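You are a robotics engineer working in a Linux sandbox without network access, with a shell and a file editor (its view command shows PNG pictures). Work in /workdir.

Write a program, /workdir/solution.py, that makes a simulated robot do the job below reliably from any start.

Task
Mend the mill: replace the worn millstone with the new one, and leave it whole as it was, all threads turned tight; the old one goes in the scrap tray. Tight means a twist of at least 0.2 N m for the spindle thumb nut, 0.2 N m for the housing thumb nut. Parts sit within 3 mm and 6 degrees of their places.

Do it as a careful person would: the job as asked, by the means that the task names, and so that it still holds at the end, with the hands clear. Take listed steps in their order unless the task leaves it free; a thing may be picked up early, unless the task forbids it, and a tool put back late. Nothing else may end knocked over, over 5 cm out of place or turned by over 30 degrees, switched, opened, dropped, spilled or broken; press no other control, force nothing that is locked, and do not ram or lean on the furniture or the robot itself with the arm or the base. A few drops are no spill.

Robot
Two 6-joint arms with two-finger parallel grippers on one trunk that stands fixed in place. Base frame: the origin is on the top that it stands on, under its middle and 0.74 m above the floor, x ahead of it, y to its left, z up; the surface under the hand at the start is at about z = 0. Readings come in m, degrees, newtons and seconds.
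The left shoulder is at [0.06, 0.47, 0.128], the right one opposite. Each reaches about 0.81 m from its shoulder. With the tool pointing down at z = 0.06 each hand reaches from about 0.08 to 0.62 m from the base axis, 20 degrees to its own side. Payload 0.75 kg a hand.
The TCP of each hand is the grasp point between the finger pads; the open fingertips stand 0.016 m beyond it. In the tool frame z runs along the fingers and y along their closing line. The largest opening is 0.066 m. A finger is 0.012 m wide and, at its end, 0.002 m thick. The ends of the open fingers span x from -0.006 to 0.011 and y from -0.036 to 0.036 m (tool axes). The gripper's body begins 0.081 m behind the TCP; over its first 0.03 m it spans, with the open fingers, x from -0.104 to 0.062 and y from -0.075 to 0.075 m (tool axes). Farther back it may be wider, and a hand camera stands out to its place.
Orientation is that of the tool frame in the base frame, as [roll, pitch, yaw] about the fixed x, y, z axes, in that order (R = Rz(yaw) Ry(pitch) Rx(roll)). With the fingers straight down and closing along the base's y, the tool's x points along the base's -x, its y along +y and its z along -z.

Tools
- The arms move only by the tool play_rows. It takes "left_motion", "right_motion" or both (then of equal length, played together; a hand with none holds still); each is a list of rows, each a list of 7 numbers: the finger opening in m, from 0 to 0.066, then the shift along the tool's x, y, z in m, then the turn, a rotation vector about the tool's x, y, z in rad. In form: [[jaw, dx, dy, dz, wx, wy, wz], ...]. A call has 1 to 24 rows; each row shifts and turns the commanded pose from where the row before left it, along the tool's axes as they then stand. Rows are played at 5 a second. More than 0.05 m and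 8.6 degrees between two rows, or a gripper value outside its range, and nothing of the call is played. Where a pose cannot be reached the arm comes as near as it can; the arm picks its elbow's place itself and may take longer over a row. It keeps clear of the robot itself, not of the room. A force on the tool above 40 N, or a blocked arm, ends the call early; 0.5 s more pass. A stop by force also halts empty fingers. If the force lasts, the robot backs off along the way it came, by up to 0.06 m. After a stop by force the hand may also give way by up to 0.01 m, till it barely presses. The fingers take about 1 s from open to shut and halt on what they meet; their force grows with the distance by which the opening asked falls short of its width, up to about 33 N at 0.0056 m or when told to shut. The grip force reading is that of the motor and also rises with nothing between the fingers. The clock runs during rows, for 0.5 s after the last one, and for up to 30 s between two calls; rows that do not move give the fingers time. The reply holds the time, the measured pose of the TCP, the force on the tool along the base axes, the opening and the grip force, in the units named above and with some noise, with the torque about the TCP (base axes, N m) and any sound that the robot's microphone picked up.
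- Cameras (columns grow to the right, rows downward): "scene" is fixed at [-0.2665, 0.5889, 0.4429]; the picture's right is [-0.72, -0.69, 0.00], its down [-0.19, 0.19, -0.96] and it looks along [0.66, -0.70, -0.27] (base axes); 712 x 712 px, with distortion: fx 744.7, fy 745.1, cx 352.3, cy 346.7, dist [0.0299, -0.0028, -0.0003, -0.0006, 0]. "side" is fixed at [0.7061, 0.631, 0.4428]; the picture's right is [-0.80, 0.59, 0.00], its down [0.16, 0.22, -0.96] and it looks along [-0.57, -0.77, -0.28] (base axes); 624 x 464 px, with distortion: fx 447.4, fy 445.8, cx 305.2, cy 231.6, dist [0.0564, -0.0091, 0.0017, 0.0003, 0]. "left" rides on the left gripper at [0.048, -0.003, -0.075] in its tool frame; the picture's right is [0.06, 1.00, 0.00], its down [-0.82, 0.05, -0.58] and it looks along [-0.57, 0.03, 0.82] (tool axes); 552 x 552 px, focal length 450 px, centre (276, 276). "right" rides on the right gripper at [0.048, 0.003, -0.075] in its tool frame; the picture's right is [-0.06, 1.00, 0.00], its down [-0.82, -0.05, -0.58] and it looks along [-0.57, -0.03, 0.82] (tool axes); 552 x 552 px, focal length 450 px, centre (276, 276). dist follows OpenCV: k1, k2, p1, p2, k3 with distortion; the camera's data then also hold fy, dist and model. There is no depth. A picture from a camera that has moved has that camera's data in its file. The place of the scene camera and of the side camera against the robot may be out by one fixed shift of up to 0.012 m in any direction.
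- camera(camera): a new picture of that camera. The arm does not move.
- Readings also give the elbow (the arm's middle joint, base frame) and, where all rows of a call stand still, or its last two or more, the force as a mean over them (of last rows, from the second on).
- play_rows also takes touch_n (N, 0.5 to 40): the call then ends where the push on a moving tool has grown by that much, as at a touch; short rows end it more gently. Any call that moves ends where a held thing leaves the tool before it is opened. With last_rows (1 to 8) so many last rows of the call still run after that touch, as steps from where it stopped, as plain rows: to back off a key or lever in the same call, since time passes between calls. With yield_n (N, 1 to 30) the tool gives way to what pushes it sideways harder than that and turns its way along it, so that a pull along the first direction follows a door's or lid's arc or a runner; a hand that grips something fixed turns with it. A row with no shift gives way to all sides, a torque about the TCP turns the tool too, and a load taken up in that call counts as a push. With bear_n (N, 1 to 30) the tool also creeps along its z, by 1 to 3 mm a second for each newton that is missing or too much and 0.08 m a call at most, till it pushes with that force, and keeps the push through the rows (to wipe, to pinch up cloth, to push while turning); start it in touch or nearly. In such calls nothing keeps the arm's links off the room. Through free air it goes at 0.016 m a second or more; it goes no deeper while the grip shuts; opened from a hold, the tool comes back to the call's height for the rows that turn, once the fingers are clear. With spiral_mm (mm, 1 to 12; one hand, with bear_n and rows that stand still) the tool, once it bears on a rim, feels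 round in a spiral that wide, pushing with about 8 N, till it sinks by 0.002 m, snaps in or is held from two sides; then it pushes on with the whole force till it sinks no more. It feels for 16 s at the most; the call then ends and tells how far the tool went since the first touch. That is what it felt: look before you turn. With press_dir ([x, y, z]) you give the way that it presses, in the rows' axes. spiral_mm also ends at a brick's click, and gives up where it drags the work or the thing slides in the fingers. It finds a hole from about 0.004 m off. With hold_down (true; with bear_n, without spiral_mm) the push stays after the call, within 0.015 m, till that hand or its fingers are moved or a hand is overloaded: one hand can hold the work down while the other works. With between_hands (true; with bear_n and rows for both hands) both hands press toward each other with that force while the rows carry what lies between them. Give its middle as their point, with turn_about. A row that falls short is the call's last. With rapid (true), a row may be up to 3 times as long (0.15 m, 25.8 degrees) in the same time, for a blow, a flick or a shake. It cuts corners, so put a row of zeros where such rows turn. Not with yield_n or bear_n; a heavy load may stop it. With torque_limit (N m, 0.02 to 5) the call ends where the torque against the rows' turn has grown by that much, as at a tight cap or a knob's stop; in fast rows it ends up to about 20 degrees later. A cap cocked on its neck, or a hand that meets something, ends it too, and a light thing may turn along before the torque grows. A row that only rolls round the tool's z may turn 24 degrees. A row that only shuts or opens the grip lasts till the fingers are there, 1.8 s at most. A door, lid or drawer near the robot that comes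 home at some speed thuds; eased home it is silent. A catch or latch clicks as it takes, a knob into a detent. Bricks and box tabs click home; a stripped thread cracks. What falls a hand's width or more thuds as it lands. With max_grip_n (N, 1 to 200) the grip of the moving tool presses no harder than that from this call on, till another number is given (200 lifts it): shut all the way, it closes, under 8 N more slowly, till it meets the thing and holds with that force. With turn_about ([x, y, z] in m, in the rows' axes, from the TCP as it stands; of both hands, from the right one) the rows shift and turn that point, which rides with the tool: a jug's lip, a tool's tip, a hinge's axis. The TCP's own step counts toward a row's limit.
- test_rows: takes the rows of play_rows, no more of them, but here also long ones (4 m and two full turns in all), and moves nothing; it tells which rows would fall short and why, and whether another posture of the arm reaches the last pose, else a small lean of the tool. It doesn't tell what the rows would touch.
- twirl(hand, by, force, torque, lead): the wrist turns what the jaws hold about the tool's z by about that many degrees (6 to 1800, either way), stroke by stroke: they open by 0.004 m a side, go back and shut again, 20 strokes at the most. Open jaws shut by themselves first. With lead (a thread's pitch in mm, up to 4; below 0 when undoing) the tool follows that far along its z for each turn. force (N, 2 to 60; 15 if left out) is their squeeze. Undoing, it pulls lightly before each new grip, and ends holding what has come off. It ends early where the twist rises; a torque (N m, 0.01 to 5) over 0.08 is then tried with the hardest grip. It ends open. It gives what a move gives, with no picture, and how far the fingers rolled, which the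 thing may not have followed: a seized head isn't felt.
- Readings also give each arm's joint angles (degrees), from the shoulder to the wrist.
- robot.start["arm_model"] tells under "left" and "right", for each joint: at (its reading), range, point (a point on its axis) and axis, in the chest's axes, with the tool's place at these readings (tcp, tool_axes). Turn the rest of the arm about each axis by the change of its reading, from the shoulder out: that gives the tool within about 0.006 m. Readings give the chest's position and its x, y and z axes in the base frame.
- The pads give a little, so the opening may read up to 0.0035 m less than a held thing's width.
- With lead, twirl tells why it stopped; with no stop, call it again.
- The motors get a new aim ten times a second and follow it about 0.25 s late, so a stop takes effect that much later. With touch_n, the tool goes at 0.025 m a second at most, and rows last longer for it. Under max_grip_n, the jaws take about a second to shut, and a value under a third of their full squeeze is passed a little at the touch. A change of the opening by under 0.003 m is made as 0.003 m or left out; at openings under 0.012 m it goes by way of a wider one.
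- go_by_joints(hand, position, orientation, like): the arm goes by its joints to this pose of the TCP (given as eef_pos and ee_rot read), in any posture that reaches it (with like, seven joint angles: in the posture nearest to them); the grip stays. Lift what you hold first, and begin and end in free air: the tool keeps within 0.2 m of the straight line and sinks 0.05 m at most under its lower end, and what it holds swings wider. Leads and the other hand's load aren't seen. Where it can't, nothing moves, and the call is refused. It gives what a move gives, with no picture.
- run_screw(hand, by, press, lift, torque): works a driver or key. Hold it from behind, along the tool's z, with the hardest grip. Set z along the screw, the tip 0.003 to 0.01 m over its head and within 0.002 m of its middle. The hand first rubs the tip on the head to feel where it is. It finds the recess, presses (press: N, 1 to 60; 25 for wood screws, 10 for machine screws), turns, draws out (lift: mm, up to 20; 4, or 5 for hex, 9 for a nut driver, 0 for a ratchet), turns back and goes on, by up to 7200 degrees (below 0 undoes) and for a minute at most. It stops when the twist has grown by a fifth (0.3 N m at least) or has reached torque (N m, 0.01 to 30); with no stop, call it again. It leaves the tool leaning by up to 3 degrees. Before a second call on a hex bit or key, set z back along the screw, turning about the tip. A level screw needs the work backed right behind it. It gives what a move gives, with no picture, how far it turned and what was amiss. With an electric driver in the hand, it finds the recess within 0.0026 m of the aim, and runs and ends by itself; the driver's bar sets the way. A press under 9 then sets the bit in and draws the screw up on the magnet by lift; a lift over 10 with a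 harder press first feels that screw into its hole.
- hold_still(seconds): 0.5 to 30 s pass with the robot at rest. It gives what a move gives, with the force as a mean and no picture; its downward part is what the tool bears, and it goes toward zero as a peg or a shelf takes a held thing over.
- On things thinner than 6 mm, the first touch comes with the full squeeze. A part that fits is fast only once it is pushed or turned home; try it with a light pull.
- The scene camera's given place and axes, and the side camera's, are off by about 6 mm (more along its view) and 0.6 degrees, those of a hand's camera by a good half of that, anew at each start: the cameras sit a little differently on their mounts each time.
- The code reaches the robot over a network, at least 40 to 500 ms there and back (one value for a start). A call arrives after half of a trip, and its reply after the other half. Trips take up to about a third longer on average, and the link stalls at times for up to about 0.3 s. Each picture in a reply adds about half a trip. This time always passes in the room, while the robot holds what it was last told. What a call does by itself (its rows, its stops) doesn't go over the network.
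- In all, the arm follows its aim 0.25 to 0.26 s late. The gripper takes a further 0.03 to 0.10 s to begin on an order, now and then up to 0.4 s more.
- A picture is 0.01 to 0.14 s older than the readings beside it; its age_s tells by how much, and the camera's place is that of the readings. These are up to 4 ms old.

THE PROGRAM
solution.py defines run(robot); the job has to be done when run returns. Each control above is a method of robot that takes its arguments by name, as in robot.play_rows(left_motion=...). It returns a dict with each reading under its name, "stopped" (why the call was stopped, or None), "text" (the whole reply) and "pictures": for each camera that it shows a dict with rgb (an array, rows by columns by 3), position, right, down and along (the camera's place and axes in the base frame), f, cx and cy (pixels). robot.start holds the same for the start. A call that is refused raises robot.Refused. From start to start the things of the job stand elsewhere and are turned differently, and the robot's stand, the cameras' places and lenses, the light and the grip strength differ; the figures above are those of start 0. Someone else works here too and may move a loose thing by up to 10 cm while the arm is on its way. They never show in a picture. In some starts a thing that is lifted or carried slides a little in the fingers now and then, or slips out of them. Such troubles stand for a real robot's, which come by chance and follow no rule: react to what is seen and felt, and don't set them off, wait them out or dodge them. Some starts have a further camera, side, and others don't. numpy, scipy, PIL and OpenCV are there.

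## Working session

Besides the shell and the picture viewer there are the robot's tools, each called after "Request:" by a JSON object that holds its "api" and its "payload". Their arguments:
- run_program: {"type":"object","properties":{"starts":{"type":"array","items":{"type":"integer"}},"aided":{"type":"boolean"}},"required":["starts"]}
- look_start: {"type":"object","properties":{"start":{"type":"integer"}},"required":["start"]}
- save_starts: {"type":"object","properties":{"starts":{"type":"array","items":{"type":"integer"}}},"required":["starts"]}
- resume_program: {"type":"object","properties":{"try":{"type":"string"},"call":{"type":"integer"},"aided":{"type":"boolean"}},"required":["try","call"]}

Start 0 reads:
time_s: 0.0
left_eef_pos: [0.2821, 0.2146, 0.3717]
left_ee_rot: [179.3, -0.8, 179.8]
left_contact_force: [0.6, 0.1, 0.2]
left_moment: [-0.02, -0.01, 0.03]
left_opening: 0.066
left_finger_force: 0.0
left_joint angles: [48.9, 4.3, 0.0, 56.0, 0.2, 120.8, 48.7]
left_elbow: [0.114, 0.4077, 0.4231]
right_eef_pos: [0.3, -0.4694, 0.3238]
right_ee_rot: [-179.9, -1.0, -179.9]
right_contact_force: [-0.2, -0.3, -0.3]
right_moment: [0.01, -0.01, 0.01]
right_opening: 0.066
right_finger_force: 0.0
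right_joint angles: [0.2, -19.1, 0.0, 91.1, -0.1, 109.0, 0.0]
right_elbow: [0.0179, -0.4698, 0.431]
chest position: [-0.0001, 0.0001, 0.128]
chest axes: [[1.0, 0.0, 0.0], [0.0, 1.0, 0.0], [0.0, 0.0, 1.0]]
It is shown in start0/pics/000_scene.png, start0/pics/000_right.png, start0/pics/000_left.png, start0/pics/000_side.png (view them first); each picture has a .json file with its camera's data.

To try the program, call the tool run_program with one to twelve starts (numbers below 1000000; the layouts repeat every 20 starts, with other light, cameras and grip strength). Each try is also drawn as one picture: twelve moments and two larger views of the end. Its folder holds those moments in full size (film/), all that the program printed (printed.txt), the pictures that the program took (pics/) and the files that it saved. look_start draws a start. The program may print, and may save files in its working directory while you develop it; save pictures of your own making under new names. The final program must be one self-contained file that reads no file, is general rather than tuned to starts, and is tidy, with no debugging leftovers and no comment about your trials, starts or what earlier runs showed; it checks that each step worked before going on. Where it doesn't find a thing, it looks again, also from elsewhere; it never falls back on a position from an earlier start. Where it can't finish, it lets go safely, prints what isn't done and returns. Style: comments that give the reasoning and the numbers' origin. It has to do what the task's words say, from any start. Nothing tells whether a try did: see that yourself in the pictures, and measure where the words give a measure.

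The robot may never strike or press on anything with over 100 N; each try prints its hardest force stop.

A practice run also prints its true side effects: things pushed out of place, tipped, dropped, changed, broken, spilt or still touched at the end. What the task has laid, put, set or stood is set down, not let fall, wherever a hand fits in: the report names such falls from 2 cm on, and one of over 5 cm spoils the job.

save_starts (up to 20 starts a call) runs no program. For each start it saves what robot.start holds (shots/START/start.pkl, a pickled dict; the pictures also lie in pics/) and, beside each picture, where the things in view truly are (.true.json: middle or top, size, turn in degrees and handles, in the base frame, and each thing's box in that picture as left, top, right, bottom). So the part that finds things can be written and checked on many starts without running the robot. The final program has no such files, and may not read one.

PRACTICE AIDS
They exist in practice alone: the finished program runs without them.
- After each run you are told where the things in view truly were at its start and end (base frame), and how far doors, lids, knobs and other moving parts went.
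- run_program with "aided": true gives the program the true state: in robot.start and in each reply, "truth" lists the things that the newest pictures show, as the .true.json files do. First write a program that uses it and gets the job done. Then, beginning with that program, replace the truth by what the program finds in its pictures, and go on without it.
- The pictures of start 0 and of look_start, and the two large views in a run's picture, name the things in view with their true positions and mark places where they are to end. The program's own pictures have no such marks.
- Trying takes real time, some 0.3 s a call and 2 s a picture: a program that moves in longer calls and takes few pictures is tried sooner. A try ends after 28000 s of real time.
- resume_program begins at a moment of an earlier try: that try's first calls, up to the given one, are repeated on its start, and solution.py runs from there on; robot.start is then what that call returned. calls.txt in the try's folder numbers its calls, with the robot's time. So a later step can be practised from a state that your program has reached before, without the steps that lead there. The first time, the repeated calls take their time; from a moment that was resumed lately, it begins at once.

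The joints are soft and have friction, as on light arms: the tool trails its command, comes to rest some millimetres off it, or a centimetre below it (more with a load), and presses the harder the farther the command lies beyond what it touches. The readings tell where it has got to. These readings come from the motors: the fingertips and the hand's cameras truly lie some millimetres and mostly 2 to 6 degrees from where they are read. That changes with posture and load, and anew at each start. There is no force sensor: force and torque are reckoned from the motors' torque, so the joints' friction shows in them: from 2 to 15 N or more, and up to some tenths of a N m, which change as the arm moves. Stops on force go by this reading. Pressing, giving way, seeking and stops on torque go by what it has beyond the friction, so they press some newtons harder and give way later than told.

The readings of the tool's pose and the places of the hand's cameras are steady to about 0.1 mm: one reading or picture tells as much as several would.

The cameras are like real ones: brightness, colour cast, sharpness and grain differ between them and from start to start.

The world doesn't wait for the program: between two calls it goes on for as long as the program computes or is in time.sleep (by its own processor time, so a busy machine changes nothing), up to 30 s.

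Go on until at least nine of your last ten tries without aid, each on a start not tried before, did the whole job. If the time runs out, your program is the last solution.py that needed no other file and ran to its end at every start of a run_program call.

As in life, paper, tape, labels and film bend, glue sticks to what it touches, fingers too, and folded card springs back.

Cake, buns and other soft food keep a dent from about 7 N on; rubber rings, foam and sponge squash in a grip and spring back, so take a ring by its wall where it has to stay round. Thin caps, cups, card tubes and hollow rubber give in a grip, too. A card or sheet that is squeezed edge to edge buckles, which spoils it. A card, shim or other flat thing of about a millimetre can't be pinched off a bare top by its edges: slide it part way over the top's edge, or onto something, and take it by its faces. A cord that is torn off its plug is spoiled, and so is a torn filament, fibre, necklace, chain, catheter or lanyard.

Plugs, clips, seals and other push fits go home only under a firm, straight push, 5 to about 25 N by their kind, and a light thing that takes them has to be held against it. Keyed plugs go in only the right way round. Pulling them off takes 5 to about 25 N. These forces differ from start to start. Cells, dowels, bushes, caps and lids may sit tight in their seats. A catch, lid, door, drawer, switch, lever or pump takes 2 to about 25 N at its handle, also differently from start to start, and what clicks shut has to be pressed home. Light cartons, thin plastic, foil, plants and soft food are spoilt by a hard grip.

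```bash
cd /workdir; ls -laR . | head -50; for f in start0/pics/*.json; do echo $f; cat $f; echo; done; nproc; free -g; python3 --version; pip list 2>/dev/null
```

```text
.:
total 16
drwxr-xr-x  4 agent agent 4096 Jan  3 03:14 .
drwxr-xr-x 22 root  root  4096 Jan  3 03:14 ..
drwxr-xr-x  2 agent agent 4096 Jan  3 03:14 pics
drwxr-xr-x  3 agent agent 4096 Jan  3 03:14 start0

./pics:
total 8
drwxr-xr-x 2 agent agent 4096 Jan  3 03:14 .
drwxr-xr-x 4 agent agent 4096 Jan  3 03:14 ..

./start0:
total 12
drwxr-xr-x 3 agent agent 4096 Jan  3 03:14 .
drwxr-xr-x 4 agent agent 4096 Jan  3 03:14 ..
drwxr-xr-x 2 agent agent 4096 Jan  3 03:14 pics

./start0/pics:
total 1928
drwxr-xr-x 2 agent agent   4096 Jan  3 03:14 .
drwxr-xr-x 3 agent agent   4096 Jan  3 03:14 ..
-rw-r--r-- 1 agent agent    196 Jan  1  1970 000_left.json
-rw-r--r-- 1 agent agent 385097 Jan  1  1970 000_left.png
-rw-r--r-- 1 agent agent    200 Jan  1  1970 000_right.json
-rw-r--r-- 1 agent agent 372512 Jan  1  1970 000_right.png
-rw-r--r-- 1 agent agent    278 Jan  1  1970 000_scene.json
-rw-r--r-- 1 agent agent 745630 Jan  1  1970 000_scene.png
-rw-r--r-- 1 agent agent    273 Jan  1  1970 000_side.json
-rw-r--r-- 1 agent agent 437986 Jan  1  1970 000_side.png
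start0/pics/000_left.json
{"position": [0.2361, 0.2101, 0.448], "right": [-0.0544, 0.9984, 0.012], "down": [0.8245, 0.0381, 0.5647], "along": [0.5633, 0.0406, -0.8253], "f": 449.9, "cx": 276.0, "cy": 276.0, "age_s": 0.035}
start0/pics/000_right.json
{"position": [0.2542, -0.4661, 0.3992], "right": [0.0587, 0.9983, -0.0043], "down": [0.8264, -0.0463, 0.5613], "along": [0.5601, -0.0365, -0.8276], "f": 449.9, "cx": 276.0, "cy": 276.0, "age_s": 0.02}
start0/pics/000_scene.json
{"position": [-0.2665, 0.5889, 0.4429], "right": [-0.7244, -0.6894, 0.0], "down": [-0.1854, 0.1948, -0.9631], "along": [0.664, -0.6977, -0.269], "f": 744.7, "cx": 352.3, "cy": 346.7, "fy": 745.1, "dist": [0.0299, -0.0028, -0.0003, -0.0006, 0], "model": "radial", "age_s": 0.063}
start0/pics/000_side.json
{"position": [0.7061, 0.631, 0.4428], "right": [-0.8039, 0.5947, 0.0], "down": [0.1641, 0.2218, -0.9612], "along": [-0.5716, -0.7727, -0.2759], "f": 447.4, "cx": 305.2, "cy": 231.6, "fy": 445.8, "dist": [0.0564, -0.0091, 0.0017, 0.0003, 0], "model": "radial", "age_s": 0.1}
2
               total        used        free      shared  buff/cache   available
Mem:               3           0           3           0           0           3
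Swap:              0           0           0
Python 3.13.15
```

View /workdir/start0/pics/000_scene.png

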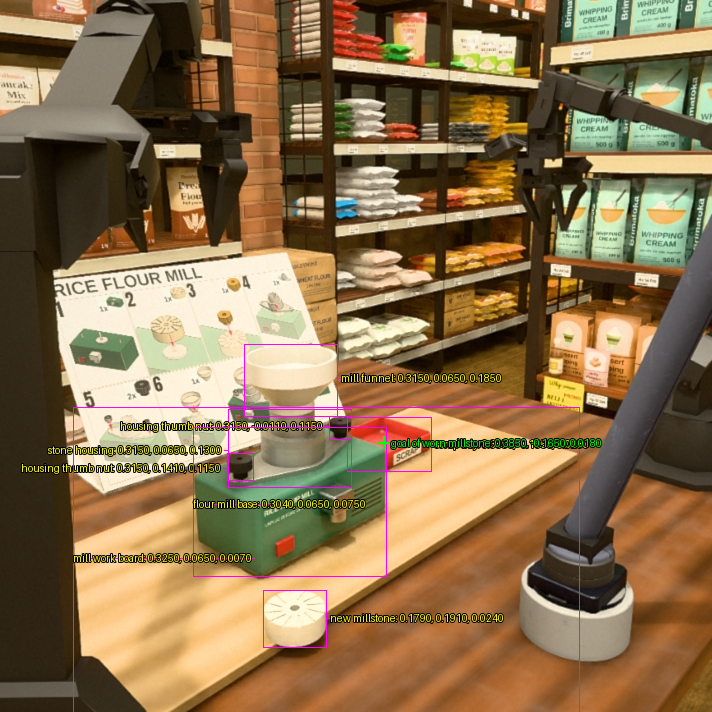

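View /workdir/start0/pics/000_right.png

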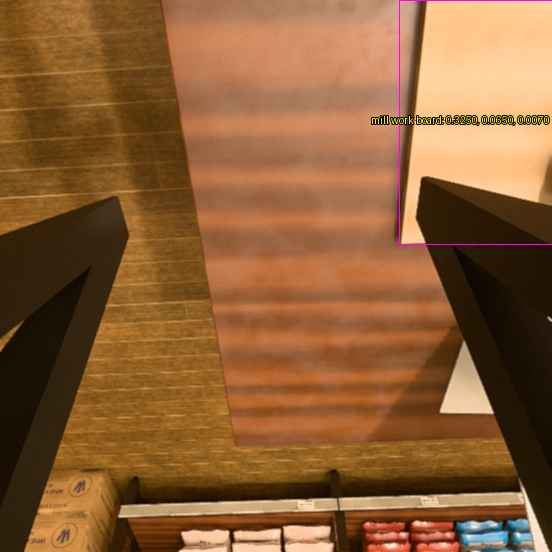

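View /workdir/start0/pics/000_left.png

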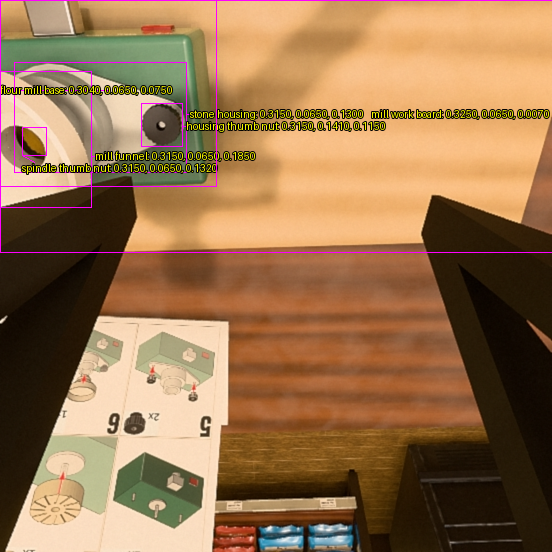

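View /workdir/start0/pics/000_side.png

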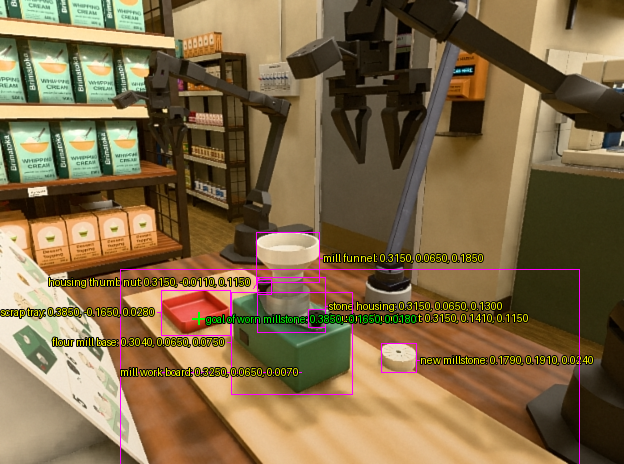

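Request:
{"api": "save_starts", "payload": {"starts": [0,1,2,3,4,5,6,7,8,9,10,11,12,13,14,15,16,17,18,19]}}

```text
shots/0: start.pkl, pics/000_scene.true.json, pics/000_right.true.json, pics/000_left.true.json, pics/000_side.true.json
shots/1: start.pkl, pics/000_scene.true.json, pics/000_right.true.json, pics/000_left.true.json, pics/000_side.true.json
shots/2: start.pkl, pics/000_scene.true.json, pics/000_right.true.json, pics/000_left.true.json, pics/000_side.true.json
shots/3: start.pkl, pics/000_scene.true.json, pics/000_right.true.json, pics/000_left.true.json, pics/000_side.true.json
shots/4: start.pkl, pics/000_scene.true.json, pics/000_right.true.json, pics/000_left.true.json, pics/000_side.true.json
shots/5: start.pkl, pics/000_scene.true.json, pics/000_right.true.json, pics/000_left.true.json, pics/000_side.true.json
shots/6: start.pkl, pics/000_scene.true.json, pics/000_right.true.json, pics/000_left.true.json, pics/000_side.true.json
shots/7: start.pkl, pics/000_scene.true.json, pics/000_right.true.json, pics/000_left.true.json, pics/000_side.true.json
shots/8: start.pkl, pics/000_scene.true.json, pics/000_right.true.json, pics/000_left.true.json, pics/000_side.true.json
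shots/9: start.pkl, pics/000_scene.true.json, pics/000_right.true.json, pics/000_left.true.json, pics/000_side.true.json
shots/10: start.pkl, pics/000_scene.true.json, pics/000_right.true.json, pics/000_left.true.json, pics/000_side.true.json
shots/11: start.pkl, pics/000_scene.true.json, pics/000_right.true.json, pics/000_left.true.json, pics/000_side.true.json
shots/12: start.pkl, pics/000_scene.true.json, pics/000_right.true.json, pics/000_left.true.json, pics/000_side.true.json
shots/13: start.pkl, pics/000_scene.true.json, pics/000_right.true.json, pics/000_left.true.json, pics/000_side.true.json
shots/14: start.pkl, pics/000_scene.true.json, pics/000_right.true.json, pics/000_left.true.json, pics/000_side.true.json
shots/15: start.pkl, pics/000_scene.true.json, pics/000_right.true.json, pics/000_left.true.json, pics/000_side.true.json
shots/16: start.pkl, pics/000_scene.true.json, pics/000_right.true.json, pics/000_left.true.json, pics/000_side.true.json
shots/17: start.pkl, pics/000_scene.true.json, pics/000_right.true.json, pics/000_left.true.json, pics/000_side.true.json
shots/18: start.pkl, pics/000_scene.true.json, pics/000_right.true.json, pics/000_left.true.json, pics/000_side.true.json
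shots/19: start.pkl, pics/000_scene.true.json, pics/000_right.true.json, pics/000_left.true.json, pics/000_side.true.json
```

```bash
cd /workdir; ls shots shots/0 shots/0/pics; python3 -c "
import numpy, scipy, cv2, PIL; print(numpy.__version__, scipy.__version__, cv2.__version__, PIL.__version__)
try:
    import matplotlib; print(matplotlib.__version__)
except Exception as e: print(e)
"; which gcc g++ cc
```

```text
shots:
0
1
10
11
12
13
14
15
16
17
18
19
2
3
4
5
6
7
8
9

shots/0:
pics
start.pkl

shots/0/pics:
000_left.json
000_left.png
000_left.true.json
000_right.json
000_right.png
000_right.true.json
000_scene.json
000_scene.png
000_scene.true.json
000_side.json
000_side.png
000_side.true.json
2.3.5 1.16.1 4.12.0 12.3.0
No module named 'matplotlib'which: no gcc in (/usr/local/sbin:/usr/local/bin:/usr/sbin:/usr/bin:/sbin:/bin)
which: no g++ in (/usr/local/sbin:/usr/local/bin:/usr/sbin:/usr/bin:/sbin:/bin)
which: no cc in (/usr/local/sbin:/usr/local/bin:/usr/sbin:/usr/bin:/sbin:/bin)
```

```bash
cd /workdir; cat shots/0/pics/000_scene.true.json; echo; cat shots/0/pics/000_left.true.json; echo; python3 -c "
import pickle
s=pickle.load(open('shots/0/start.pkl','rb'))
for k,v in s.items():
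    if k=='pictures':
        for c,p in v.items(): print(c,{a:(b if a!='rgb' else b.shape) for a,b in p.items()})
    else: print(k,':',v)
"
```

```text
{"time_s": 0.0, "things": [{"name": "new millstone", "centre": [0.179, 0.191, 0.024], "size": [0.056, 0.056, 0.02], "yaw": -160.0, "tilt": 0, "foot_top_z": [0.014, 0.034], "box": [263, 590, 326, 647]}, {"name": "stone housing", "centre": [0.315, 0.065, 0.13], "size": [0.18, 0.08, 0.062], "yaw": -90.0, "tilt": 0, "foot_top_z": [0.099, 0.161], "box": [228, 409, 351, 487]}, {"name": "mill funnel", "centre": [0.315, 0.065, 0.185], "size": [0.1, 0.1, 0.072], "yaw": -90.0, "tilt": 0, "foot_top_z": [0.149, 0.221], "box": [244, 344, 337, 416]}, {"name": "spindle thumb nut", "centre": [0.315, 0.065, 0.132], "size": [0.027, 0.027, 0.018], "yaw": -90.0, "tilt": 0, "foot_top_z": [0.123, 0.141]}, {"name": "housing thumb nut", "centre": [0.315, 0.141, 0.115], "size": [0.027, 0.027, 0.02], "yaw": -90.0, "tilt": 0, "foot_top_z": [0.105, 0.125], "box": [227, 453, 253, 480]}, {"name": "housing thumb nut", "centre": [0.315, -0.011, 0.115], "size": [0.027, 0.027, 0.02], "yaw": -90.0, "tilt": 0, "foot_top_z": [0.105, 0.125], "box": [329, 416, 351, 439]}, {"name": "scrap tray", "top": [0.385, -0.165, 0.018], "size": [0.114, 0.094], "yaw": -90.0}, {"name": "flour mill base", "centre": [0.304, 0.065, 0.075], "size": [0.2, 0.137, 0.121], "yaw": -90.0, "tilt": 0, "foot_top_z": [0.014, 0.135], "box": [193, 427, 386, 576]}, {"name": "mill work board", "centre": [0.325, 0.065, 0.007], "size": [0.84, 0.3, 0.014], "yaw": -90.0, "tilt": 0, "foot_top_z": [0.0, 0.014], "box": [73, 407, 579, 715]}, {"name": "scrap tray", "centre": [0.385, -0.165, 0.028], "size": [0.12, 0.1, 0.028], "yaw": -90.0, "tilt": 0, "foot_top_z": [0.014, 0.042], "box": [347, 417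, 431, 471]}]}
{"time_s": 0.0, "things": [{"name": "new millstone", "centre": [0.179, 0.191, 0.024], "size": [0.056, 0.056, 0.02], "yaw": -160.0, "tilt": 0, "foot_top_z": [0.014, 0.034]}, {"name": "stone housing", "centre": [0.315, 0.065, 0.13], "size": [0.18, 0.08, 0.062], "yaw": -90.0, "tilt": 0, "foot_top_z": [0.099, 0.161], "box": [14, 62, 186, 172]}, {"name": "mill funnel", "centre": [0.315, 0.065, 0.185], "size": [0.1, 0.1, 0.072], "yaw": -90.0, "tilt": 0, "foot_top_z": [0.149, 0.221], "box": [0, 71, 91, 207]}, {"name": "spindle thumb nut", "centre": [0.315, 0.065, 0.132], "size": [0.027, 0.027, 0.018], "yaw": -90.0, "tilt": 0, "foot_top_z": [0.123, 0.141], "box": [22, 127, 46, 155]}, {"name": "housing thumb nut", "centre": [0.315, 0.141, 0.115], "size": [0.027, 0.027, 0.02], "yaw": -90.0, "tilt": 0, "foot_top_z": [0.105, 0.125], "box": [141, 103, 182, 146]}, {"name": "housing thumb nut", "centre": [0.315, -0.011, 0.115], "size": [0.027, 0.027, 0.02], "yaw": -90.0, "tilt": 0, "foot_top_z": [0.105, 0.125]}, {"name": "scrap tray", "top": [0.385, -0.165, 0.018], "size": [0.114, 0.094], "yaw": -90.0}, {"name": "flour mill base", "centre": [0.304, 0.065, 0.075], "size": [0.2, 0.137, 0.121], "yaw": -90.0, "tilt": 0, "foot_top_z": [0.014, 0.135], "box": [0, 0, 216, 186]}, {"name": "mill work board", "centre": [0.325, 0.065, 0.007], "size": [0.84, 0.3, 0.014], "yaw": -90.0, "tilt": 0, "foot_top_z": [0.0, 0.014], "box": [0, 0, 552, 252]}, {"name": "scrap tray", "centre": [0.385, -0.165, 0.028], "size": [0.12, 0.1, 0.028], "yaw": -90.0, "tilt": 0, "foot_top_z": [0.014, 0.042]}]}
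stopped : None
text : time_s: 0.0
left_eef_pos: [0.2821, 0.2146, 0.3717]
left_ee_rot: [179.3, -0.8, 179.8]
left_contact_force: [0.6, 0.1, 0.2]
left_moment: [-0.02, -0.01, 0.03]
left_opening: 0.066
left_finger_force: 0.0
left_joint angles: [48.9, 4.3, 0.0, 56.0, 0.2, 120.8, 48.7]
left_elbow: [0.114, 0.4077, 0.4231]
right_eef_pos: [0.3, -0.4694, 0.3238]
right_ee_rot: [-179.9, -1.0, -179.9]
right_contact_force: [-0.2, -0.3, -0.3]
right_moment: [0.01, -0.01, 0.01]
right_opening: 0.066
right_finger_force: 0.0
right_joint angles: [0.2, -19.1, 0.0, 91.1, -0.1, 109.0, 0.0]
right_elbow: [0.0179, -0.4698, 0.431]
chest position: [-0.0001, 0.0001, 0.128]
chest axes: [[1.0, 0.0, 0.0], [0.0, 1.0, 0.0], [0.0, 0.0, 1.0]]
time_s : 0.0
left_eef_pos : [0.2821, 0.2146, 0.3717]
left_ee_rot : [179.3, -0.8, 179.8]
left_contact_force : [0.6, 0.1, 0.2]
left_moment : [-0.02, -0.01, 0.03]
left_opening : 0.066
left_finger_force : 0.0
left_joint angles : [48.9, 4.3, 0.0, 56.0, 0.2, 120.8, 48.7]
left_elbow : [0.114, 0.4077, 0.4231]
right_eef_pos : [0.3, -0.4694, 0.3238]
right_ee_rot : [-179.9, -1.0, -179.9]
right_contact_force : [-0.2, -0.3, -0.3]
right_moment : [0.01, -0.01, 0.01]
right_opening : 0.066
right_finger_force : 0.0
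right_joint angles : [0.2, -19.1, 0.0, 91.1, -0.1, 109.0, 0.0]
right_elbow : [0.0179, -0.4698, 0.431]
chest position : [-0.0001, 0.0001, 0.128]
chest axes : [[1.0, 0.0, 0.0], [0.0, 1.0, 0.0], [0.0, 0.0, 1.0]]
scene {'position': array([-0.2665,  0.5889,  0.4429]), 'right': array([-0.7244, -0.6894,  0.    ]), 'down': array([-0.1854,  0.1948, -0.9631]), 'along': array([ 0.664 , -0.6977, -0.269 ]), 'f': 744.7, 'cx': 352.3, 'cy': 346.7, 'fy': 745.1, 'dist': array([ 0.0299, -0.0028, -0.0003, -0.0006,  0.    ]), 'model': 'radial', 'age_s': 0.063, 'rgb': (712, 712, 3)}
right {'position': array([ 0.2542, -0.4661,  0.3992]), 'right': array([ 0.0587,  0.9983, -0.0043]), 'down': array([ 0.8264, -0.0463,  0.5613]), 'along': array([ 0.5601, -0.0365, -0.8276]), 'f': 449.9, 'cx': 276.0, 'cy': 276.0, 'age_s': 0.02, 'rgb': (552, 552, 3)}
left {'position': array([0.2361, 0.2101, 0.448 ]), 'right': array([-0.0544,  0.9984,  0.012 ]), 'down': array([0.8245, 0.0381, 0.5647]), 'along': array([ 0.5633,  0.0406, -0.8253]), 'f': 449.9, 'cx': 276.0, 'cy': 276.0, 'age_s': 0.035, 'rgb': (552, 552, 3)}
side {'position': array([0.7061, 0.631 , 0.4428]), 'right': array([-0.8039,  0.5947,  0.    ]), 'down': array([ 0.1641,  0.2218, -0.9612]), 'along': array([-0.5716, -0.7727, -0.2759]), 'f': 447.4, 'cx': 305.2, 'cy': 231.6, 'fy': 445.8, 'dist': array([ 0.0564, -0.0091,  0.0017,  0.0003,  0.    ]), 'model': 'radial', 'age_s': 0.1, 'rgb': (464, 624, 3)}
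arm_model : {'left': {'at': [48.9, 4.26, 0.01, 56.03, 0.18, 120.8, 48.74], 'range': [[-175.0, 175.0], [-104.0, 70.0], [0.0, 0.0], [2.0, 178.0], [-175.0, 175.0], [-105.0, 126.0], [-175.0, 175.0]], 'point': [[0.06, 0.47, -0.048], [0.06, 0.47, 0.0], [0.06, 0.47, 0.0], [0.1137, 0.4085, 0.2948], [0.2279, 0.2776, 0.3939], [0.285, 0.2121, 0.4435], [0.2834, 0.2134, 0.3388]], 'axis': [[0.0, 0.0, -1.0], [0.7536, 0.6574, 0.0], [0.0, 0.0, 0.0], [0.7536, 0.6574, 0.0], [-0.5709, 0.6545, -0.4957], [0.7546, 0.6562, -0.0027], [0.0145, -0.0125, 0.9998]], 'slides': [False, False, False, False, False, False, False], 'tcp': [0.2821, 0.2146, 0.2438], 'tool_axes': [[-0.9999, 0.0035, 0.0138], [0.0037, 0.9999, 0.0125], [-0.0137, 0.0125, -0.9998]]}, 'right': {'at': [0.22, -19.06, 0.0, 91.09, -0.12, 109.0, -0.02], 'range': [[-175.0, 175.0], [-104.0, 70.0], [0.0, 0.0], [2.0, 178.0], [-175.0, 175.0], [-105.0, 126.0], [-175.0, 175.0]], 'point': [[0.06, -0.47, -0.048], [0.06, -0.47, 0.0], [0.06, -0.47, 0.0], [0.0183, -0.4702, 0.303], [0.2086, -0.4694, 0.3647], [0.3037, -0.4691, 0.3956], [0.3018, -0.4693, 0.2909]], 'axis': [[0.0, 0.0, 1.0], [-0.0038, 1.0, 0.0], [0.0, 0.0, 0.0], [-0.0038, 1.0, 0.0], [0.9512, 0.0036, 0.3085], [-0.0031, 1.0, -0.002], [-0.018, -0.0021, -0.9998]], 'slides': [False, False, False, False, False, False, False], 'tcp': [0.3002, -0.4695, 0.1959], 'tool_axes': [[-0.9998, -0.0026, 0.0172], [-0.0026, 1.0, -0.002], [-0.0172, -0.0021, -0.9999]]}}
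```

```bash
cd /workdir; python3 -c "
import pickle,json,glob
for i in range(20):
    s=pickle.load(open(f'shots/{i}/start.pkl','rb'))
    T={}
    for f in glob.glob(f'shots/{i}/pics/*.true.json'):
        d=json.load(open(f))
        for t in (d if isinstance(d,list) else d.get('things',d)):
            print(t) if i==99 else None
    print(i, list(s['pictures'].keys()), s['left_eef_pos'], s['right_eef_pos'], s['chest position'], s['pictures']['scene']['position'], s['pictures']['scene']['rgb'].shape, s['pictures']['left']['rgb'].shape, s['pictures']['left']['f'])
"
```

```text
0 ['scene', 'right', 'left', 'side'] [0.2821, 0.2146, 0.3717] [0.3, -0.4694, 0.3238] [-0.0001, 0.0001, 0.128] [-0.2665  0.5889  0.4429] (712, 712, 3) (552, 552, 3) 449.9
1 ['scene', 'right', 'left', 'side'] [0.2934, 0.1989, 0.3708] [0.2997, -0.4697, 0.3239] [-0.0001, 0.0001, 0.1279] [-0.2946  0.6598  0.4176] (712, 712, 3) (552, 552, 3) 449.9
2 ['scene', 'right', 'left', 'side'] [0.3, 0.469, 0.3237] [0.3001, -0.469, 0.3234] [0.0, -0.0001, 0.1279] [-0.1786  0.1247  1.4313] (712, 712, 3) (552, 552, 3) 449.9
3 ['scene', 'right', 'left', 'side'] [0.2998, 0.469, 0.3235] [0.3002, -0.4694, 0.3238] [0.0, -0.0001, 0.128] [-0.1897  0.5848  0.8079] (712, 712, 3) (552, 552, 3) 449.9
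4 ['scene', 'right', 'left', 'side'] [0.3, 0.4699, 0.3235] [0.2526, -0.1408, 0.3707] [0.0, 0.0002, 0.128] [-0.0964  0.8896  0.4861] (712, 712, 3) (552, 552, 3) 449.9
5 ['scene', 'right', 'left', 'side'] [0.2999, 0.4696, 0.3236] [0.3, -0.1874, 0.3713] [0.0, 0.0001, 0.128] [-0.4107  0.7292  0.5124] (712, 712, 3) (552, 552, 3) 449.9
6 ['scene', 'right', 'left', 'side'] [0.3028, 0.1847, 0.3711] [0.3, -0.4704, 0.3236] [0.0001, -0.0001, 0.1282] [-0.3624  0.5145  0.4391] (712, 712, 3) (552, 552, 3) 449.9
7 ['scene', 'right', 'left', 'side'] [0.3002, 0.4684, 0.3238] [0.3002, -0.4709, 0.3238] [0.0, -0.0, 0.128] [0.2891 0.0651 1.1735] (712, 712, 3) (552, 552, 3) 449.9
8 ['scene', 'right', 'left', 'side'] [0.3002, 0.4707, 0.3232] [0.3002, -0.4695, 0.3234] [-0.0002, -0.0001, 0.128] [0.0334 0.8258 0.5483] (712, 712, 3) (552, 552, 3) 449.9
9 ['scene', 'right', 'left', 'side'] [0.2857, 0.2102, 0.3715] [0.3002, -0.4693, 0.3237] [-0.0001, -0.0002, 0.128] [-0.1403  1.4038  0.7517] (712, 712, 3) (552, 552, 3) 449.9
10 ['scene', 'right', 'left', 'side'] [0.3001, 0.4696, 0.3235] [0.3, -0.4707, 0.3232] [-0.0002, 0.0, 0.1279] [0.0541 0.8352 0.5489] (712, 712, 3) (552, 552, 3) 449.9
11 ['scene', 'right', 'left', 'side'] [0.3014, 0.1876, 0.371] [0.3, -0.4694, 0.3235] [0.0, 0.0, 0.1281] [-0.5004  0.8307  0.7755] (712, 712, 3) (552, 552, 3) 449.9
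12 ['scene', 'right', 'left', 'side'] [0.2505, 0.1458, 0.3709] [0.3001, -0.47, 0.3238] [0.0, 0.0, 0.1279] [-0.0751  1.3304  1.0464] (712, 712, 3) (552, 552, 3) 449.9
13 ['scene', 'right', 'left', 'side'] [0.2999, 0.469, 0.3233] [0.3002, -0.4694, 0.3237] [-0.0, 0.0001, 0.128] [-0.0767  0.2053  1.4623] (712, 712, 3) (552, 552, 3) 449.9
14 ['scene', 'right', 'left', 'side'] [0.2838, 0.2131, 0.3712] [0.2998, -0.4698, 0.3235] [0.0001, -0.0001, 0.1281] [-0.3668  0.49    0.3929] (712, 712, 3) (552, 552, 3) 449.9
15 ['scene', 'right', 'left', 'side'] [0.2996, 0.4703, 0.3232] [0.2497, -0.1469, 0.3711] [-0.0001, 0.0001, 0.1282] [0.1005 0.2391 1.1444] (712, 712, 3) (552, 552, 3) 449.9
16 ['scene', 'right', 'left', 'side'] [0.3, 0.4693, 0.324] [0.2486, -0.147, 0.371] [0.0, -0.0001, 0.1281] [-0.4134  0.6451  0.4328] (712, 712, 3) (552, 552, 3) 449.9
17 ['scene', 'right', 'left', 'side'] [0.2731, 0.2263, 0.3713] [0.3002, -0.4701, 0.3239] [-0.0, -0.0, 0.128] [-0.3415  0.5617  0.5627] (712, 712, 3) (552, 552, 3) 449.9
18 ['scene', 'right', 'left', 'side'] [0.2742, 0.2258, 0.371] [0.2998, -0.4704, 0.3233] [0.0, 0.0001, 0.1279] [0.1235 0.6904 0.5713] (712, 712, 3) (552, 552, 3) 449.9
19 ['scene', 'right', 'left', 'side'] [0.2964, 0.1955, 0.3715] [0.2998, -0.4703, 0.3235] [0.0001, 0.0, 0.128] [-0.0219  0.0859  1.0933] (712, 712, 3) (552, 552, 3) 449.9
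```

```bash
cd /workdir; mkdir -p dev; python3 -c "
import pickle,json,glob
for i in range(20):
    T={}
    for f in sorted(glob.glob(f'shots/{i}/pics/*.true.json')):
        d=json.load(open(f))
        for t in d['things']:
            T[(t['name'],tuple(t.get('centre',t.get('top'))))]=t
    print('---',i)
    for k,t in T.items():
        if 'centre' in t: print('  ',t['name'],t['centre'],t['size'],t['yaw'],t['foot_top_z'])
"
python3 -c "
import pickle,cv2,numpy as np
for cam,w,h in (('scene',400,400),('side',400,298)):
  ims=[]
  for i in range(20):
    s=pickle.load(open(f'shots/{i}/start.pkl','rb'))
    im=cv2.resize(s['pictures'][cam]['rgb'][:,:,::-1],(w,h),interpolation=cv2.INTER_AREA).copy()
    cv2.putText(im,str(i),(5,25),0,0.8,(0,255,255),2)
    ims.append(im)
  cv2.imwrite(f'dev/all_{cam}.png',np.vstack([np.hstack(ims[r*5:r*5+5]) for r in range(4)]))
"
```

```text
--- 0
   new millstone [0.179, 0.191, 0.024] [0.056, 0.056, 0.02] -160.0 [0.014, 0.034]
   stone housing [0.315, 0.065, 0.13] [0.18, 0.08, 0.062] -90.0 [0.099, 0.161]
   mill funnel [0.315, 0.065, 0.185] [0.1, 0.1, 0.072] -90.0 [0.149, 0.221]
   spindle thumb nut [0.315, 0.065, 0.132] [0.027, 0.027, 0.018] -90.0 [0.123, 0.141]
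   housing thumb nut [0.315, 0.141, 0.115] [0.027, 0.027, 0.02] -90.0 [0.105, 0.125]
   housing thumb nut [0.315, -0.011, 0.115] [0.027, 0.027, 0.02] -90.0 [0.105, 0.125]
   flour mill base [0.304, 0.065, 0.075] [0.2, 0.137, 0.121] -90.0 [0.014, 0.135]
   mill work board [0.325, 0.065, 0.007] [0.84, 0.3, 0.014] -90.0 [0.0, 0.014]
   scrap tray [0.385, -0.165, 0.028] [0.12, 0.1, 0.028] -90.0 [0.014, 0.042]
--- 1
   new millstone [0.178, 0.249, 0.024] [0.056, 0.056, 0.02] -13.0 [0.014, 0.034]
   stone housing [0.315, 0.065, 0.13] [0.18, 0.08, 0.062] -90.0 [0.099, 0.161]
   mill funnel [0.315, 0.065, 0.185] [0.1, 0.1, 0.072] -90.0 [0.149, 0.221]
   spindle thumb nut [0.315, 0.065, 0.132] [0.027, 0.027, 0.018] -90.0 [0.123, 0.141]
   housing thumb nut [0.315, 0.141, 0.115] [0.027, 0.027, 0.02] -90.0 [0.105, 0.125]
   housing thumb nut [0.315, -0.011, 0.115] [0.027, 0.027, 0.02] -90.0 [0.105, 0.125]
   flour mill base [0.304, 0.065, 0.075] [0.2, 0.137, 0.121] -90.0 [0.014, 0.135]
   mill work board [0.325, 0.065, 0.007] [0.84, 0.3, 0.014] -90.0 [0.0, 0.014]
   scrap tray [0.385, -0.165, 0.028] [0.12, 0.1, 0.028] -90.0 [0.014, 0.042]
--- 2
   new millstone [0.25, 0.251, 0.024] [0.056, 0.056, 0.02] 134.0 [0.014, 0.034]
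   stone housing [0.315, -0.035, 0.13] [0.18, 0.08, 0.062] -90.0 [0.099, 0.161]
   mill funnel [0.315, -0.035, 0.185] [0.1, 0.1, 0.072] -90.0 [0.149, 0.221]
   spindle thumb nut [0.315, -0.035, 0.132] [0.027, 0.027, 0.018] -90.0 [0.123, 0.141]
   housing thumb nut [0.315, 0.041, 0.115] [0.027, 0.027, 0.02] -90.0 [0.105, 0.125]
   housing thumb nut [0.315, -0.111, 0.115] [0.027, 0.027, 0.02] -90.0 [0.105, 0.125]
   scrap tray [0.385, -0.265, 0.028] [0.12, 0.1, 0.028] -90.0 [0.014, 0.042]
--- 3
   new millstone [0.23, 0.212, 0.024] [0.056, 0.056, 0.02] 96.0 [0.014, 0.034]
   stone housing [0.315, -0.035, 0.13] [0.18, 0.08, 0.062] -90.0 [0.099, 0.161]
   mill funnel [0.315, -0.035, 0.185] [0.1, 0.1, 0.072] -90.0 [0.149, 0.221]
   housing thumb nut [0.315, 0.041, 0.115] [0.027, 0.027, 0.02] -90.0 [0.105, 0.125]
   housing thumb nut [0.315, -0.111, 0.115] [0.027, 0.027, 0.02] -90.0 [0.105, 0.125]
   scrap tray [0.385, -0.265, 0.028] [0.12, 0.1, 0.028] -90.0 [0.014, 0.042]
--- 4
   new millstone [0.226, 0.201, 0.024] [0.056, 0.056, 0.02] -179.0 [0.014, 0.034]
   stone housing [0.315, -0.035, 0.13] [0.18, 0.08, 0.062] -90.0 [0.099, 0.161]
   mill funnel [0.315, -0.035, 0.185] [0.1, 0.1, 0.072] -90.0 [0.149, 0.221]
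   spindle thumb nut [0.315, -0.035, 0.132] [0.027, 0.027, 0.018] -90.0 [0.123, 0.141]
   housing thumb nut [0.315, 0.041, 0.115] [0.027, 0.027, 0.02] -90.0 [0.105, 0.125]
   housing thumb nut [0.315, -0.111, 0.115] [0.027, 0.027, 0.02] -90.0 [0.105, 0.125]
   flour mill base [0.303, -0.035, 0.075] [0.2, 0.137, 0.121] -90.0 [0.014, 0.135]
   mill work board [0.325, -0.035, 0.007] [0.84, 0.3, 0.014] -90.0 [0.0, 0.014]
   scrap tray [0.385, -0.265, 0.028] [0.12, 0.1, 0.028] -90.0 [0.014, 0.042]
--- 5
   new millstone [0.193, 0.195, 0.024] [0.056, 0.056, 0.02] 131.0 [0.014, 0.034]
   stone housing [0.315, -0.035, 0.13] [0.18, 0.08, 0.062] -90.0 [0.099, 0.161]
   mill funnel [0.315, -0.035, 0.185] [0.1, 0.1, 0.072] -90.0 [0.149, 0.221]
   spindle thumb nut [0.315, -0.035, 0.132] [0.027, 0.027, 0.018] -90.0 [0.123, 0.141]
   housing thumb nut [0.315, 0.041, 0.115] [0.027, 0.027, 0.02] -90.0 [0.105, 0.125]
   housing thumb nut [0.315, -0.111, 0.115] [0.027, 0.027, 0.02] -90.0 [0.105, 0.125]
   flour mill base [0.303, -0.035, 0.075] [0.2, 0.137, 0.121] -90.0 [0.014, 0.135]
   scrap tray [0.385, -0.265, 0.028] [0.12, 0.1, 0.028] -90.0 [0.014, 0.042]
   mill work board [0.325, -0.035, 0.007] [0.84, 0.3, 0.014] -90.0 [0.0, 0.014]
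   mill leaflet [0.596, -0.14, 0.133] [0.42, 0.193, 0.265] -89.0 [0.0, 0.265]
--- 6
   new millstone [0.187, 0.218, 0.024] [0.056, 0.056, 0.02] -104.0 [0.014, 0.034]
   stone housing [0.315, 0.065, 0.13] [0.18, 0.08, 0.062] -90.0 [0.099, 0.161]
   mill funnel [0.315, 0.065, 0.185] [0.1, 0.1, 0.072] -90.0 [0.149, 0.221]
   spindle thumb nut [0.315, 0.065, 0.132] [0.027, 0.027, 0.018] -90.0 [0.123, 0.141]
   housing thumb nut [0.315, 0.141, 0.115] [0.027, 0.027, 0.02] -90.0 [0.105, 0.125]
   housing thumb nut [0.315, -0.011, 0.115] [0.027, 0.027, 0.02] -90.0 [0.105, 0.125]
   flour mill base [0.304, 0.065, 0.075] [0.2, 0.137, 0.121] -90.0 [0.014, 0.135]
   mill work board [0.325, 0.065, 0.007] [0.84, 0.3, 0.014] -90.0 [0.0, 0.014]
   scrap tray [0.385, -0.165, 0.028] [0.12, 0.1, 0.028] -90.0 [0.014, 0.042]
   mill leaflet [0.603, 0.021, 0.133] [0.42, 0.193, 0.265] -86.0 [0.0, 0.265]
--- 7
   new millstone [0.247, 0.263, 0.024] [0.056, 0.056, 0.02] -138.0 [0.014, 0.034]
   stone housing [0.315, -0.035, 0.13] [0.18, 0.08, 0.062] -90.0 [0.099, 0.161]
   mill funnel [0.315, -0.035, 0.185] [0.1, 0.1, 0.072] -90.0 [0.149, 0.221]
   spindle thumb nut [0.315, -0.035, 0.132] [0.027, 0.027, 0.018] -90.0 [0.123, 0.141]
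   housing thumb nut [0.315, 0.041, 0.115] [0.027, 0.027, 0.02] -90.0 [0.105, 0.125]
   housing thumb nut [0.315, -0.111, 0.115] [0.027, 0.027, 0.02] -90.0 [0.105, 0.125]
   worn millstone [0.315, -0.035, 0.113] [0.056, 0.056, 0.02] -90.0 [0.103, 0.123]
   scrap tray [0.385, -0.265, 0.028] [0.12, 0.1, 0.028] -90.0 [0.014, 0.042]
--- 8
   new millstone [0.231, 0.247, 0.024] [0.056, 0.056, 0.02] 178.0 [0.014, 0.034]
   stone housing [0.315, -0.035, 0.13] [0.18, 0.08, 0.062] -90.0 [0.099, 0.161]
   mill funnel [0.315, -0.035, 0.185] [0.1, 0.1, 0.072] -90.0 [0.149, 0.221]
   housing thumb nut [0.315, 0.041, 0.115] [0.027, 0.027, 0.02] -90.0 [0.105, 0.125]
   housing thumb nut [0.315, -0.111, 0.115] [0.027, 0.027, 0.02] -90.0 [0.105, 0.125]
   scrap tray [0.385, -0.265, 0.028] [0.12, 0.1, 0.028] -90.0 [0.014, 0.042]
--- 9
   new millstone [0.249, 0.216, 0.024] [0.056, 0.056, 0.02] 149.0 [0.014, 0.034]
   stone housing [0.315, 0.065, 0.13] [0.18, 0.08, 0.062] -90.0 [0.099, 0.161]
   mill funnel [0.315, 0.065, 0.185] [0.1, 0.1, 0.072] -90.0 [0.149, 0.221]
   spindle thumb nut [0.315, 0.065, 0.132] [0.027, 0.027, 0.018] -90.0 [0.123, 0.141]
   housing thumb nut [0.315, 0.141, 0.115] [0.027, 0.027, 0.02] -90.0 [0.105, 0.125]
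   housing thumb nut [0.315, -0.011, 0.115] [0.027, 0.027, 0.02] -90.0 [0.105, 0.125]
   flour mill base [0.304, 0.065, 0.075] [0.2, 0.137, 0.121] -90.0 [0.014, 0.135]
   mill work board [0.325, 0.065, 0.007] [0.84, 0.3, 0.014] -90.0 [0.0, 0.014]
   scrap tray [0.385, -0.165, 0.028] [0.12, 0.1, 0.028] -90.0 [0.014, 0.042]
--- 10
   new millstone [0.251, 0.243, 0.024] [0.056, 0.056, 0.02] -135.0 [0.014, 0.034]
   stone housing [0.315, -0.035, 0.13] [0.18, 0.08, 0.062] -90.0 [0.099, 0.161]
   mill funnel [0.315, -0.035, 0.185] [0.1, 0.1, 0.072] -90.0 [0.149, 0.221]
   housing thumb nut [0.315, 0.041, 0.115] [0.027, 0.027, 0.02] -90.0 [0.105, 0.125]
   housing thumb nut [0.315, -0.111, 0.115] [0.027, 0.027, 0.02] -90.0 [0.105, 0.125]
   scrap tray [0.385, -0.265, 0.028] [0.12, 0.1, 0.028] -90.0 [0.014, 0.042]
--- 11
   new millstone [0.208, 0.234, 0.024] [0.056, 0.056, 0.02] 91.0 [0.014, 0.034]
   stone housing [0.315, 0.065, 0.13] [0.18, 0.08, 0.062] -90.0 [0.099, 0.161]
   mill funnel [0.315, 0.065, 0.185] [0.1, 0.1, 0.072] -90.0 [0.149, 0.221]
   spindle thumb nut [0.315, 0.065, 0.132] [0.027, 0.027, 0.018] -90.0 [0.123, 0.141]
   housing thumb nut [0.315, 0.141, 0.115] [0.027, 0.027, 0.02] -90.0 [0.105, 0.125]
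   housing thumb nut [0.315, -0.011, 0.115] [0.027, 0.027, 0.02] -90.0 [0.105, 0.125]
   flour mill base [0.304, 0.065, 0.075] [0.2, 0.137, 0.121] -90.0 [0.014, 0.135]
   mill work board [0.325, 0.065, 0.007] [0.84, 0.3, 0.014] -90.0 [0.0, 0.014]
   scrap tray [0.385, -0.165, 0.028] [0.12, 0.1, 0.028] -90.0 [0.014, 0.042]
   mill leaflet [0.627, 0.109, 0.133] [0.42, 0.193, 0.265] -93.0 [0.0, 0.265]
--- 12
   new millstone [0.184, 0.246, 0.024] [0.056, 0.056, 0.02] -35.0 [0.014, 0.034]
   stone housing [0.315, 0.065, 0.13] [0.18, 0.08, 0.062] -90.0 [0.099, 0.161]
   mill funnel [0.315, 0.065, 0.185] [0.1, 0.1, 0.072] -90.0 [0.149, 0.221]
   spindle thumb nut [0.315, 0.065, 0.132] [0.027, 0.027, 0.018] -90.0 [0.123, 0.141]
   housing thumb nut [0.315, 0.141, 0.115] [0.027, 0.027, 0.02] -90.0 [0.105, 0.125]
   housing thumb nut [0.315, -0.011, 0.115] [0.027, 0.027, 0.02] -90.0 [0.105, 0.125]
   flour mill base [0.304, 0.065, 0.075] [0.2, 0.137, 0.121] -90.0 [0.014, 0.135]
   mill work board [0.325, 0.065, 0.007] [0.84, 0.3, 0.014] -90.0 [0.0, 0.014]
   scrap tray [0.385, -0.165, 0.028] [0.12, 0.1, 0.028] -90.0 [0.014, 0.042]
--- 13
   new millstone [0.216, 0.241, 0.024] [0.056, 0.056, 0.02] -128.0 [0.014, 0.034]
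   stone housing [0.315, -0.035, 0.13] [0.18, 0.08, 0.062] -90.0 [0.099, 0.161]
   mill funnel [0.315, -0.035, 0.185] [0.1, 0.1, 0.072] -90.0 [0.149, 0.221]
   spindle thumb nut [0.315, -0.035, 0.132] [0.027, 0.027, 0.018] -90.0 [0.123, 0.141]
   housing thumb nut [0.315, 0.041, 0.115] [0.027, 0.027, 0.02] -90.0 [0.105, 0.125]
   housing thumb nut [0.315, -0.111, 0.115] [0.027, 0.027, 0.02] -90.0 [0.105, 0.125]
   scrap tray [0.385, -0.265, 0.028] [0.12, 0.1, 0.028] -90.0 [0.014, 0.042]
--- 14
   new millstone [0.257, 0.236, 0.024] [0.056, 0.056, 0.02] -116.0 [0.014, 0.034]
   stone housing [0.315, 0.065, 0.13] [0.18, 0.08, 0.062] -90.0 [0.099, 0.161]
   mill funnel [0.315, 0.065, 0.185] [0.1, 0.1, 0.072] -90.0 [0.149, 0.221]
   spindle thumb nut [0.315, 0.065, 0.132] [0.027, 0.027, 0.018] -90.0 [0.123, 0.141]
   housing thumb nut [0.315, 0.141, 0.115] [0.027, 0.027, 0.02] -90.0 [0.105, 0.125]
   housing thumb nut [0.315, -0.011, 0.115] [0.027, 0.027, 0.02] -90.0 [0.105, 0.125]
   flour mill base [0.304, 0.065, 0.075] [0.2, 0.137, 0.121] -90.0 [0.014, 0.135]
   mill work board [0.325, 0.065, 0.007] [0.84, 0.3, 0.014] -90.0 [0.0, 0.014]
   scrap tray [0.385, -0.165, 0.028] [0.12, 0.1, 0.028] -90.0 [0.014, 0.042]
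--- 15
   new millstone [0.198, 0.212, 0.024] [0.056, 0.056, 0.02] -23.0 [0.014, 0.034]
   stone housing [0.315, -0.035, 0.13] [0.18, 0.08, 0.062] -90.0 [0.099, 0.161]
   mill funnel [0.315, -0.035, 0.185] [0.1, 0.1, 0.072] -90.0 [0.149, 0.221]
   spindle thumb nut [0.315, -0.035, 0.132] [0.027, 0.027, 0.018] -90.0 [0.123, 0.141]
   housing thumb nut [0.315, 0.041, 0.115] [0.027, 0.027, 0.02] -90.0 [0.105, 0.125]
   housing thumb nut [0.315, -0.111, 0.115] [0.027, 0.027, 0.02] -90.0 [0.105, 0.125]
   flour mill base [0.304, -0.035, 0.075] [0.2, 0.137, 0.121] -90.0 [0.014, 0.135]
   mill work board [0.325, -0.035, 0.007] [0.84, 0.3, 0.014] -90.0 [0.0, 0.014]
   scrap tray [0.385, -0.265, 0.028] [0.12, 0.1, 0.028] -90.0 [0.014, 0.042]
--- 16
   new millstone [0.264, 0.255, 0.024] [0.056, 0.056, 0.02] 131.0 [0.014, 0.034]
   stone housing [0.315, -0.035, 0.13] [0.18, 0.08, 0.062] -90.0 [0.099, 0.161]
   mill funnel [0.315, -0.035, 0.185] [0.1, 0.1, 0.072] -90.0 [0.149, 0.221]
   spindle thumb nut [0.315, -0.035, 0.132] [0.027, 0.027, 0.018] -90.0 [0.123, 0.141]
   housing thumb nut [0.315, 0.041, 0.115] [0.027, 0.027, 0.02] -90.0 [0.105, 0.125]
   housing thumb nut [0.315, -0.111, 0.115] [0.027, 0.027, 0.02] -90.0 [0.105, 0.125]
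   flour mill base [0.303, -0.035, 0.075] [0.2, 0.137, 0.121] -90.0 [0.014, 0.135]
   mill work board [0.325, -0.035, 0.007] [0.84, 0.3, 0.014] -90.0 [0.0, 0.014]
   scrap tray [0.385, -0.265, 0.028] [0.12, 0.1, 0.028] -90.0 [0.014, 0.042]
--- 17
   new millstone [0.229, 0.245, 0.024] [0.056, 0.056, 0.02] 151.0 [0.014, 0.034]
   stone housing [0.315, 0.065, 0.13] [0.18, 0.08, 0.062] -90.0 [0.099, 0.161]
   mill funnel [0.315, 0.065, 0.185] [0.1, 0.1, 0.072] -90.0 [0.149, 0.221]
   spindle thumb nut [0.315, 0.065, 0.132] [0.027, 0.027, 0.018] -90.0 [0.123, 0.141]
   housing thumb nut [0.315, 0.141, 0.115] [0.027, 0.027, 0.02] -90.0 [0.105, 0.125]
   housing thumb nut [0.315, -0.011, 0.115] [0.027, 0.027, 0.02] -90.0 [0.105, 0.125]
   flour mill base [0.304, 0.065, 0.075] [0.2, 0.137, 0.121] -90.0 [0.014, 0.135]
   mill work board [0.325, 0.065, 0.007] [0.84, 0.3, 0.014] -90.0 [0.0, 0.014]
   scrap tray [0.385, -0.165, 0.028] [0.12, 0.1, 0.028] -90.0 [0.014, 0.042]
   mill leaflet [0.596, 0.108, 0.133] [0.42, 0.193, 0.265] -90.0 [0.0, 0.265]
--- 18
   new millstone [0.231, 0.22, 0.024] [0.056, 0.056, 0.02] -56.0 [0.014, 0.034]
   stone housing [0.315, 0.065, 0.13] [0.18, 0.08, 0.062] -90.0 [0.099, 0.161]
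   mill funnel [0.315, 0.065, 0.185] [0.1, 0.1, 0.072] -90.0 [0.149, 0.221]
   spindle thumb nut [0.315, 0.065, 0.132] [0.027, 0.027, 0.018] -90.0 [0.123, 0.141]
   housing thumb nut [0.315, 0.141, 0.115] [0.027, 0.027, 0.02] -90.0 [0.105, 0.125]
   housing thumb nut [0.315, -0.011, 0.115] [0.027, 0.027, 0.02] -90.0 [0.105, 0.125]
   flour mill base [0.304, 0.065, 0.075] [0.2, 0.137, 0.121] -90.0 [0.014, 0.135]
   mill work board [0.325, 0.065, 0.007] [0.84, 0.3, 0.014] -90.0 [0.0, 0.014]
   scrap tray [0.385, -0.165, 0.028] [0.12, 0.1, 0.028] -90.0 [0.014, 0.042]
--- 19
   new millstone [0.231, 0.23, 0.024] [0.056, 0.056, 0.02] 88.0 [0.014, 0.034]
   stone housing [0.315, 0.065, 0.13] [0.18, 0.08, 0.062] -90.0 [0.099, 0.161]
   mill funnel [0.315, 0.065, 0.185] [0.1, 0.1, 0.072] -90.0 [0.149, 0.221]
   spindle thumb nut [0.315, 0.065, 0.132] [0.027, 0.027, 0.018] -90.0 [0.123, 0.141]
   housing thumb nut [0.315, 0.141, 0.115] [0.027, 0.027, 0.02] -90.0 [0.105, 0.125]
   housing thumb nut [0.315, -0.011, 0.115] [0.027, 0.027, 0.02] -90.0 [0.105, 0.125]
   flour mill base [0.304, 0.065, 0.075] [0.2, 0.137, 0.121] -90.0 [0.014, 0.135]
   mill work board [0.325, 0.065, 0.007] [0.84, 0.3, 0.014] -90.0 [0.0, 0.014]
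   scrap tray [0.385, -0.165, 0.028] [0.12, 0.1, 0.028] -90.0 [0.014, 0.042]
```

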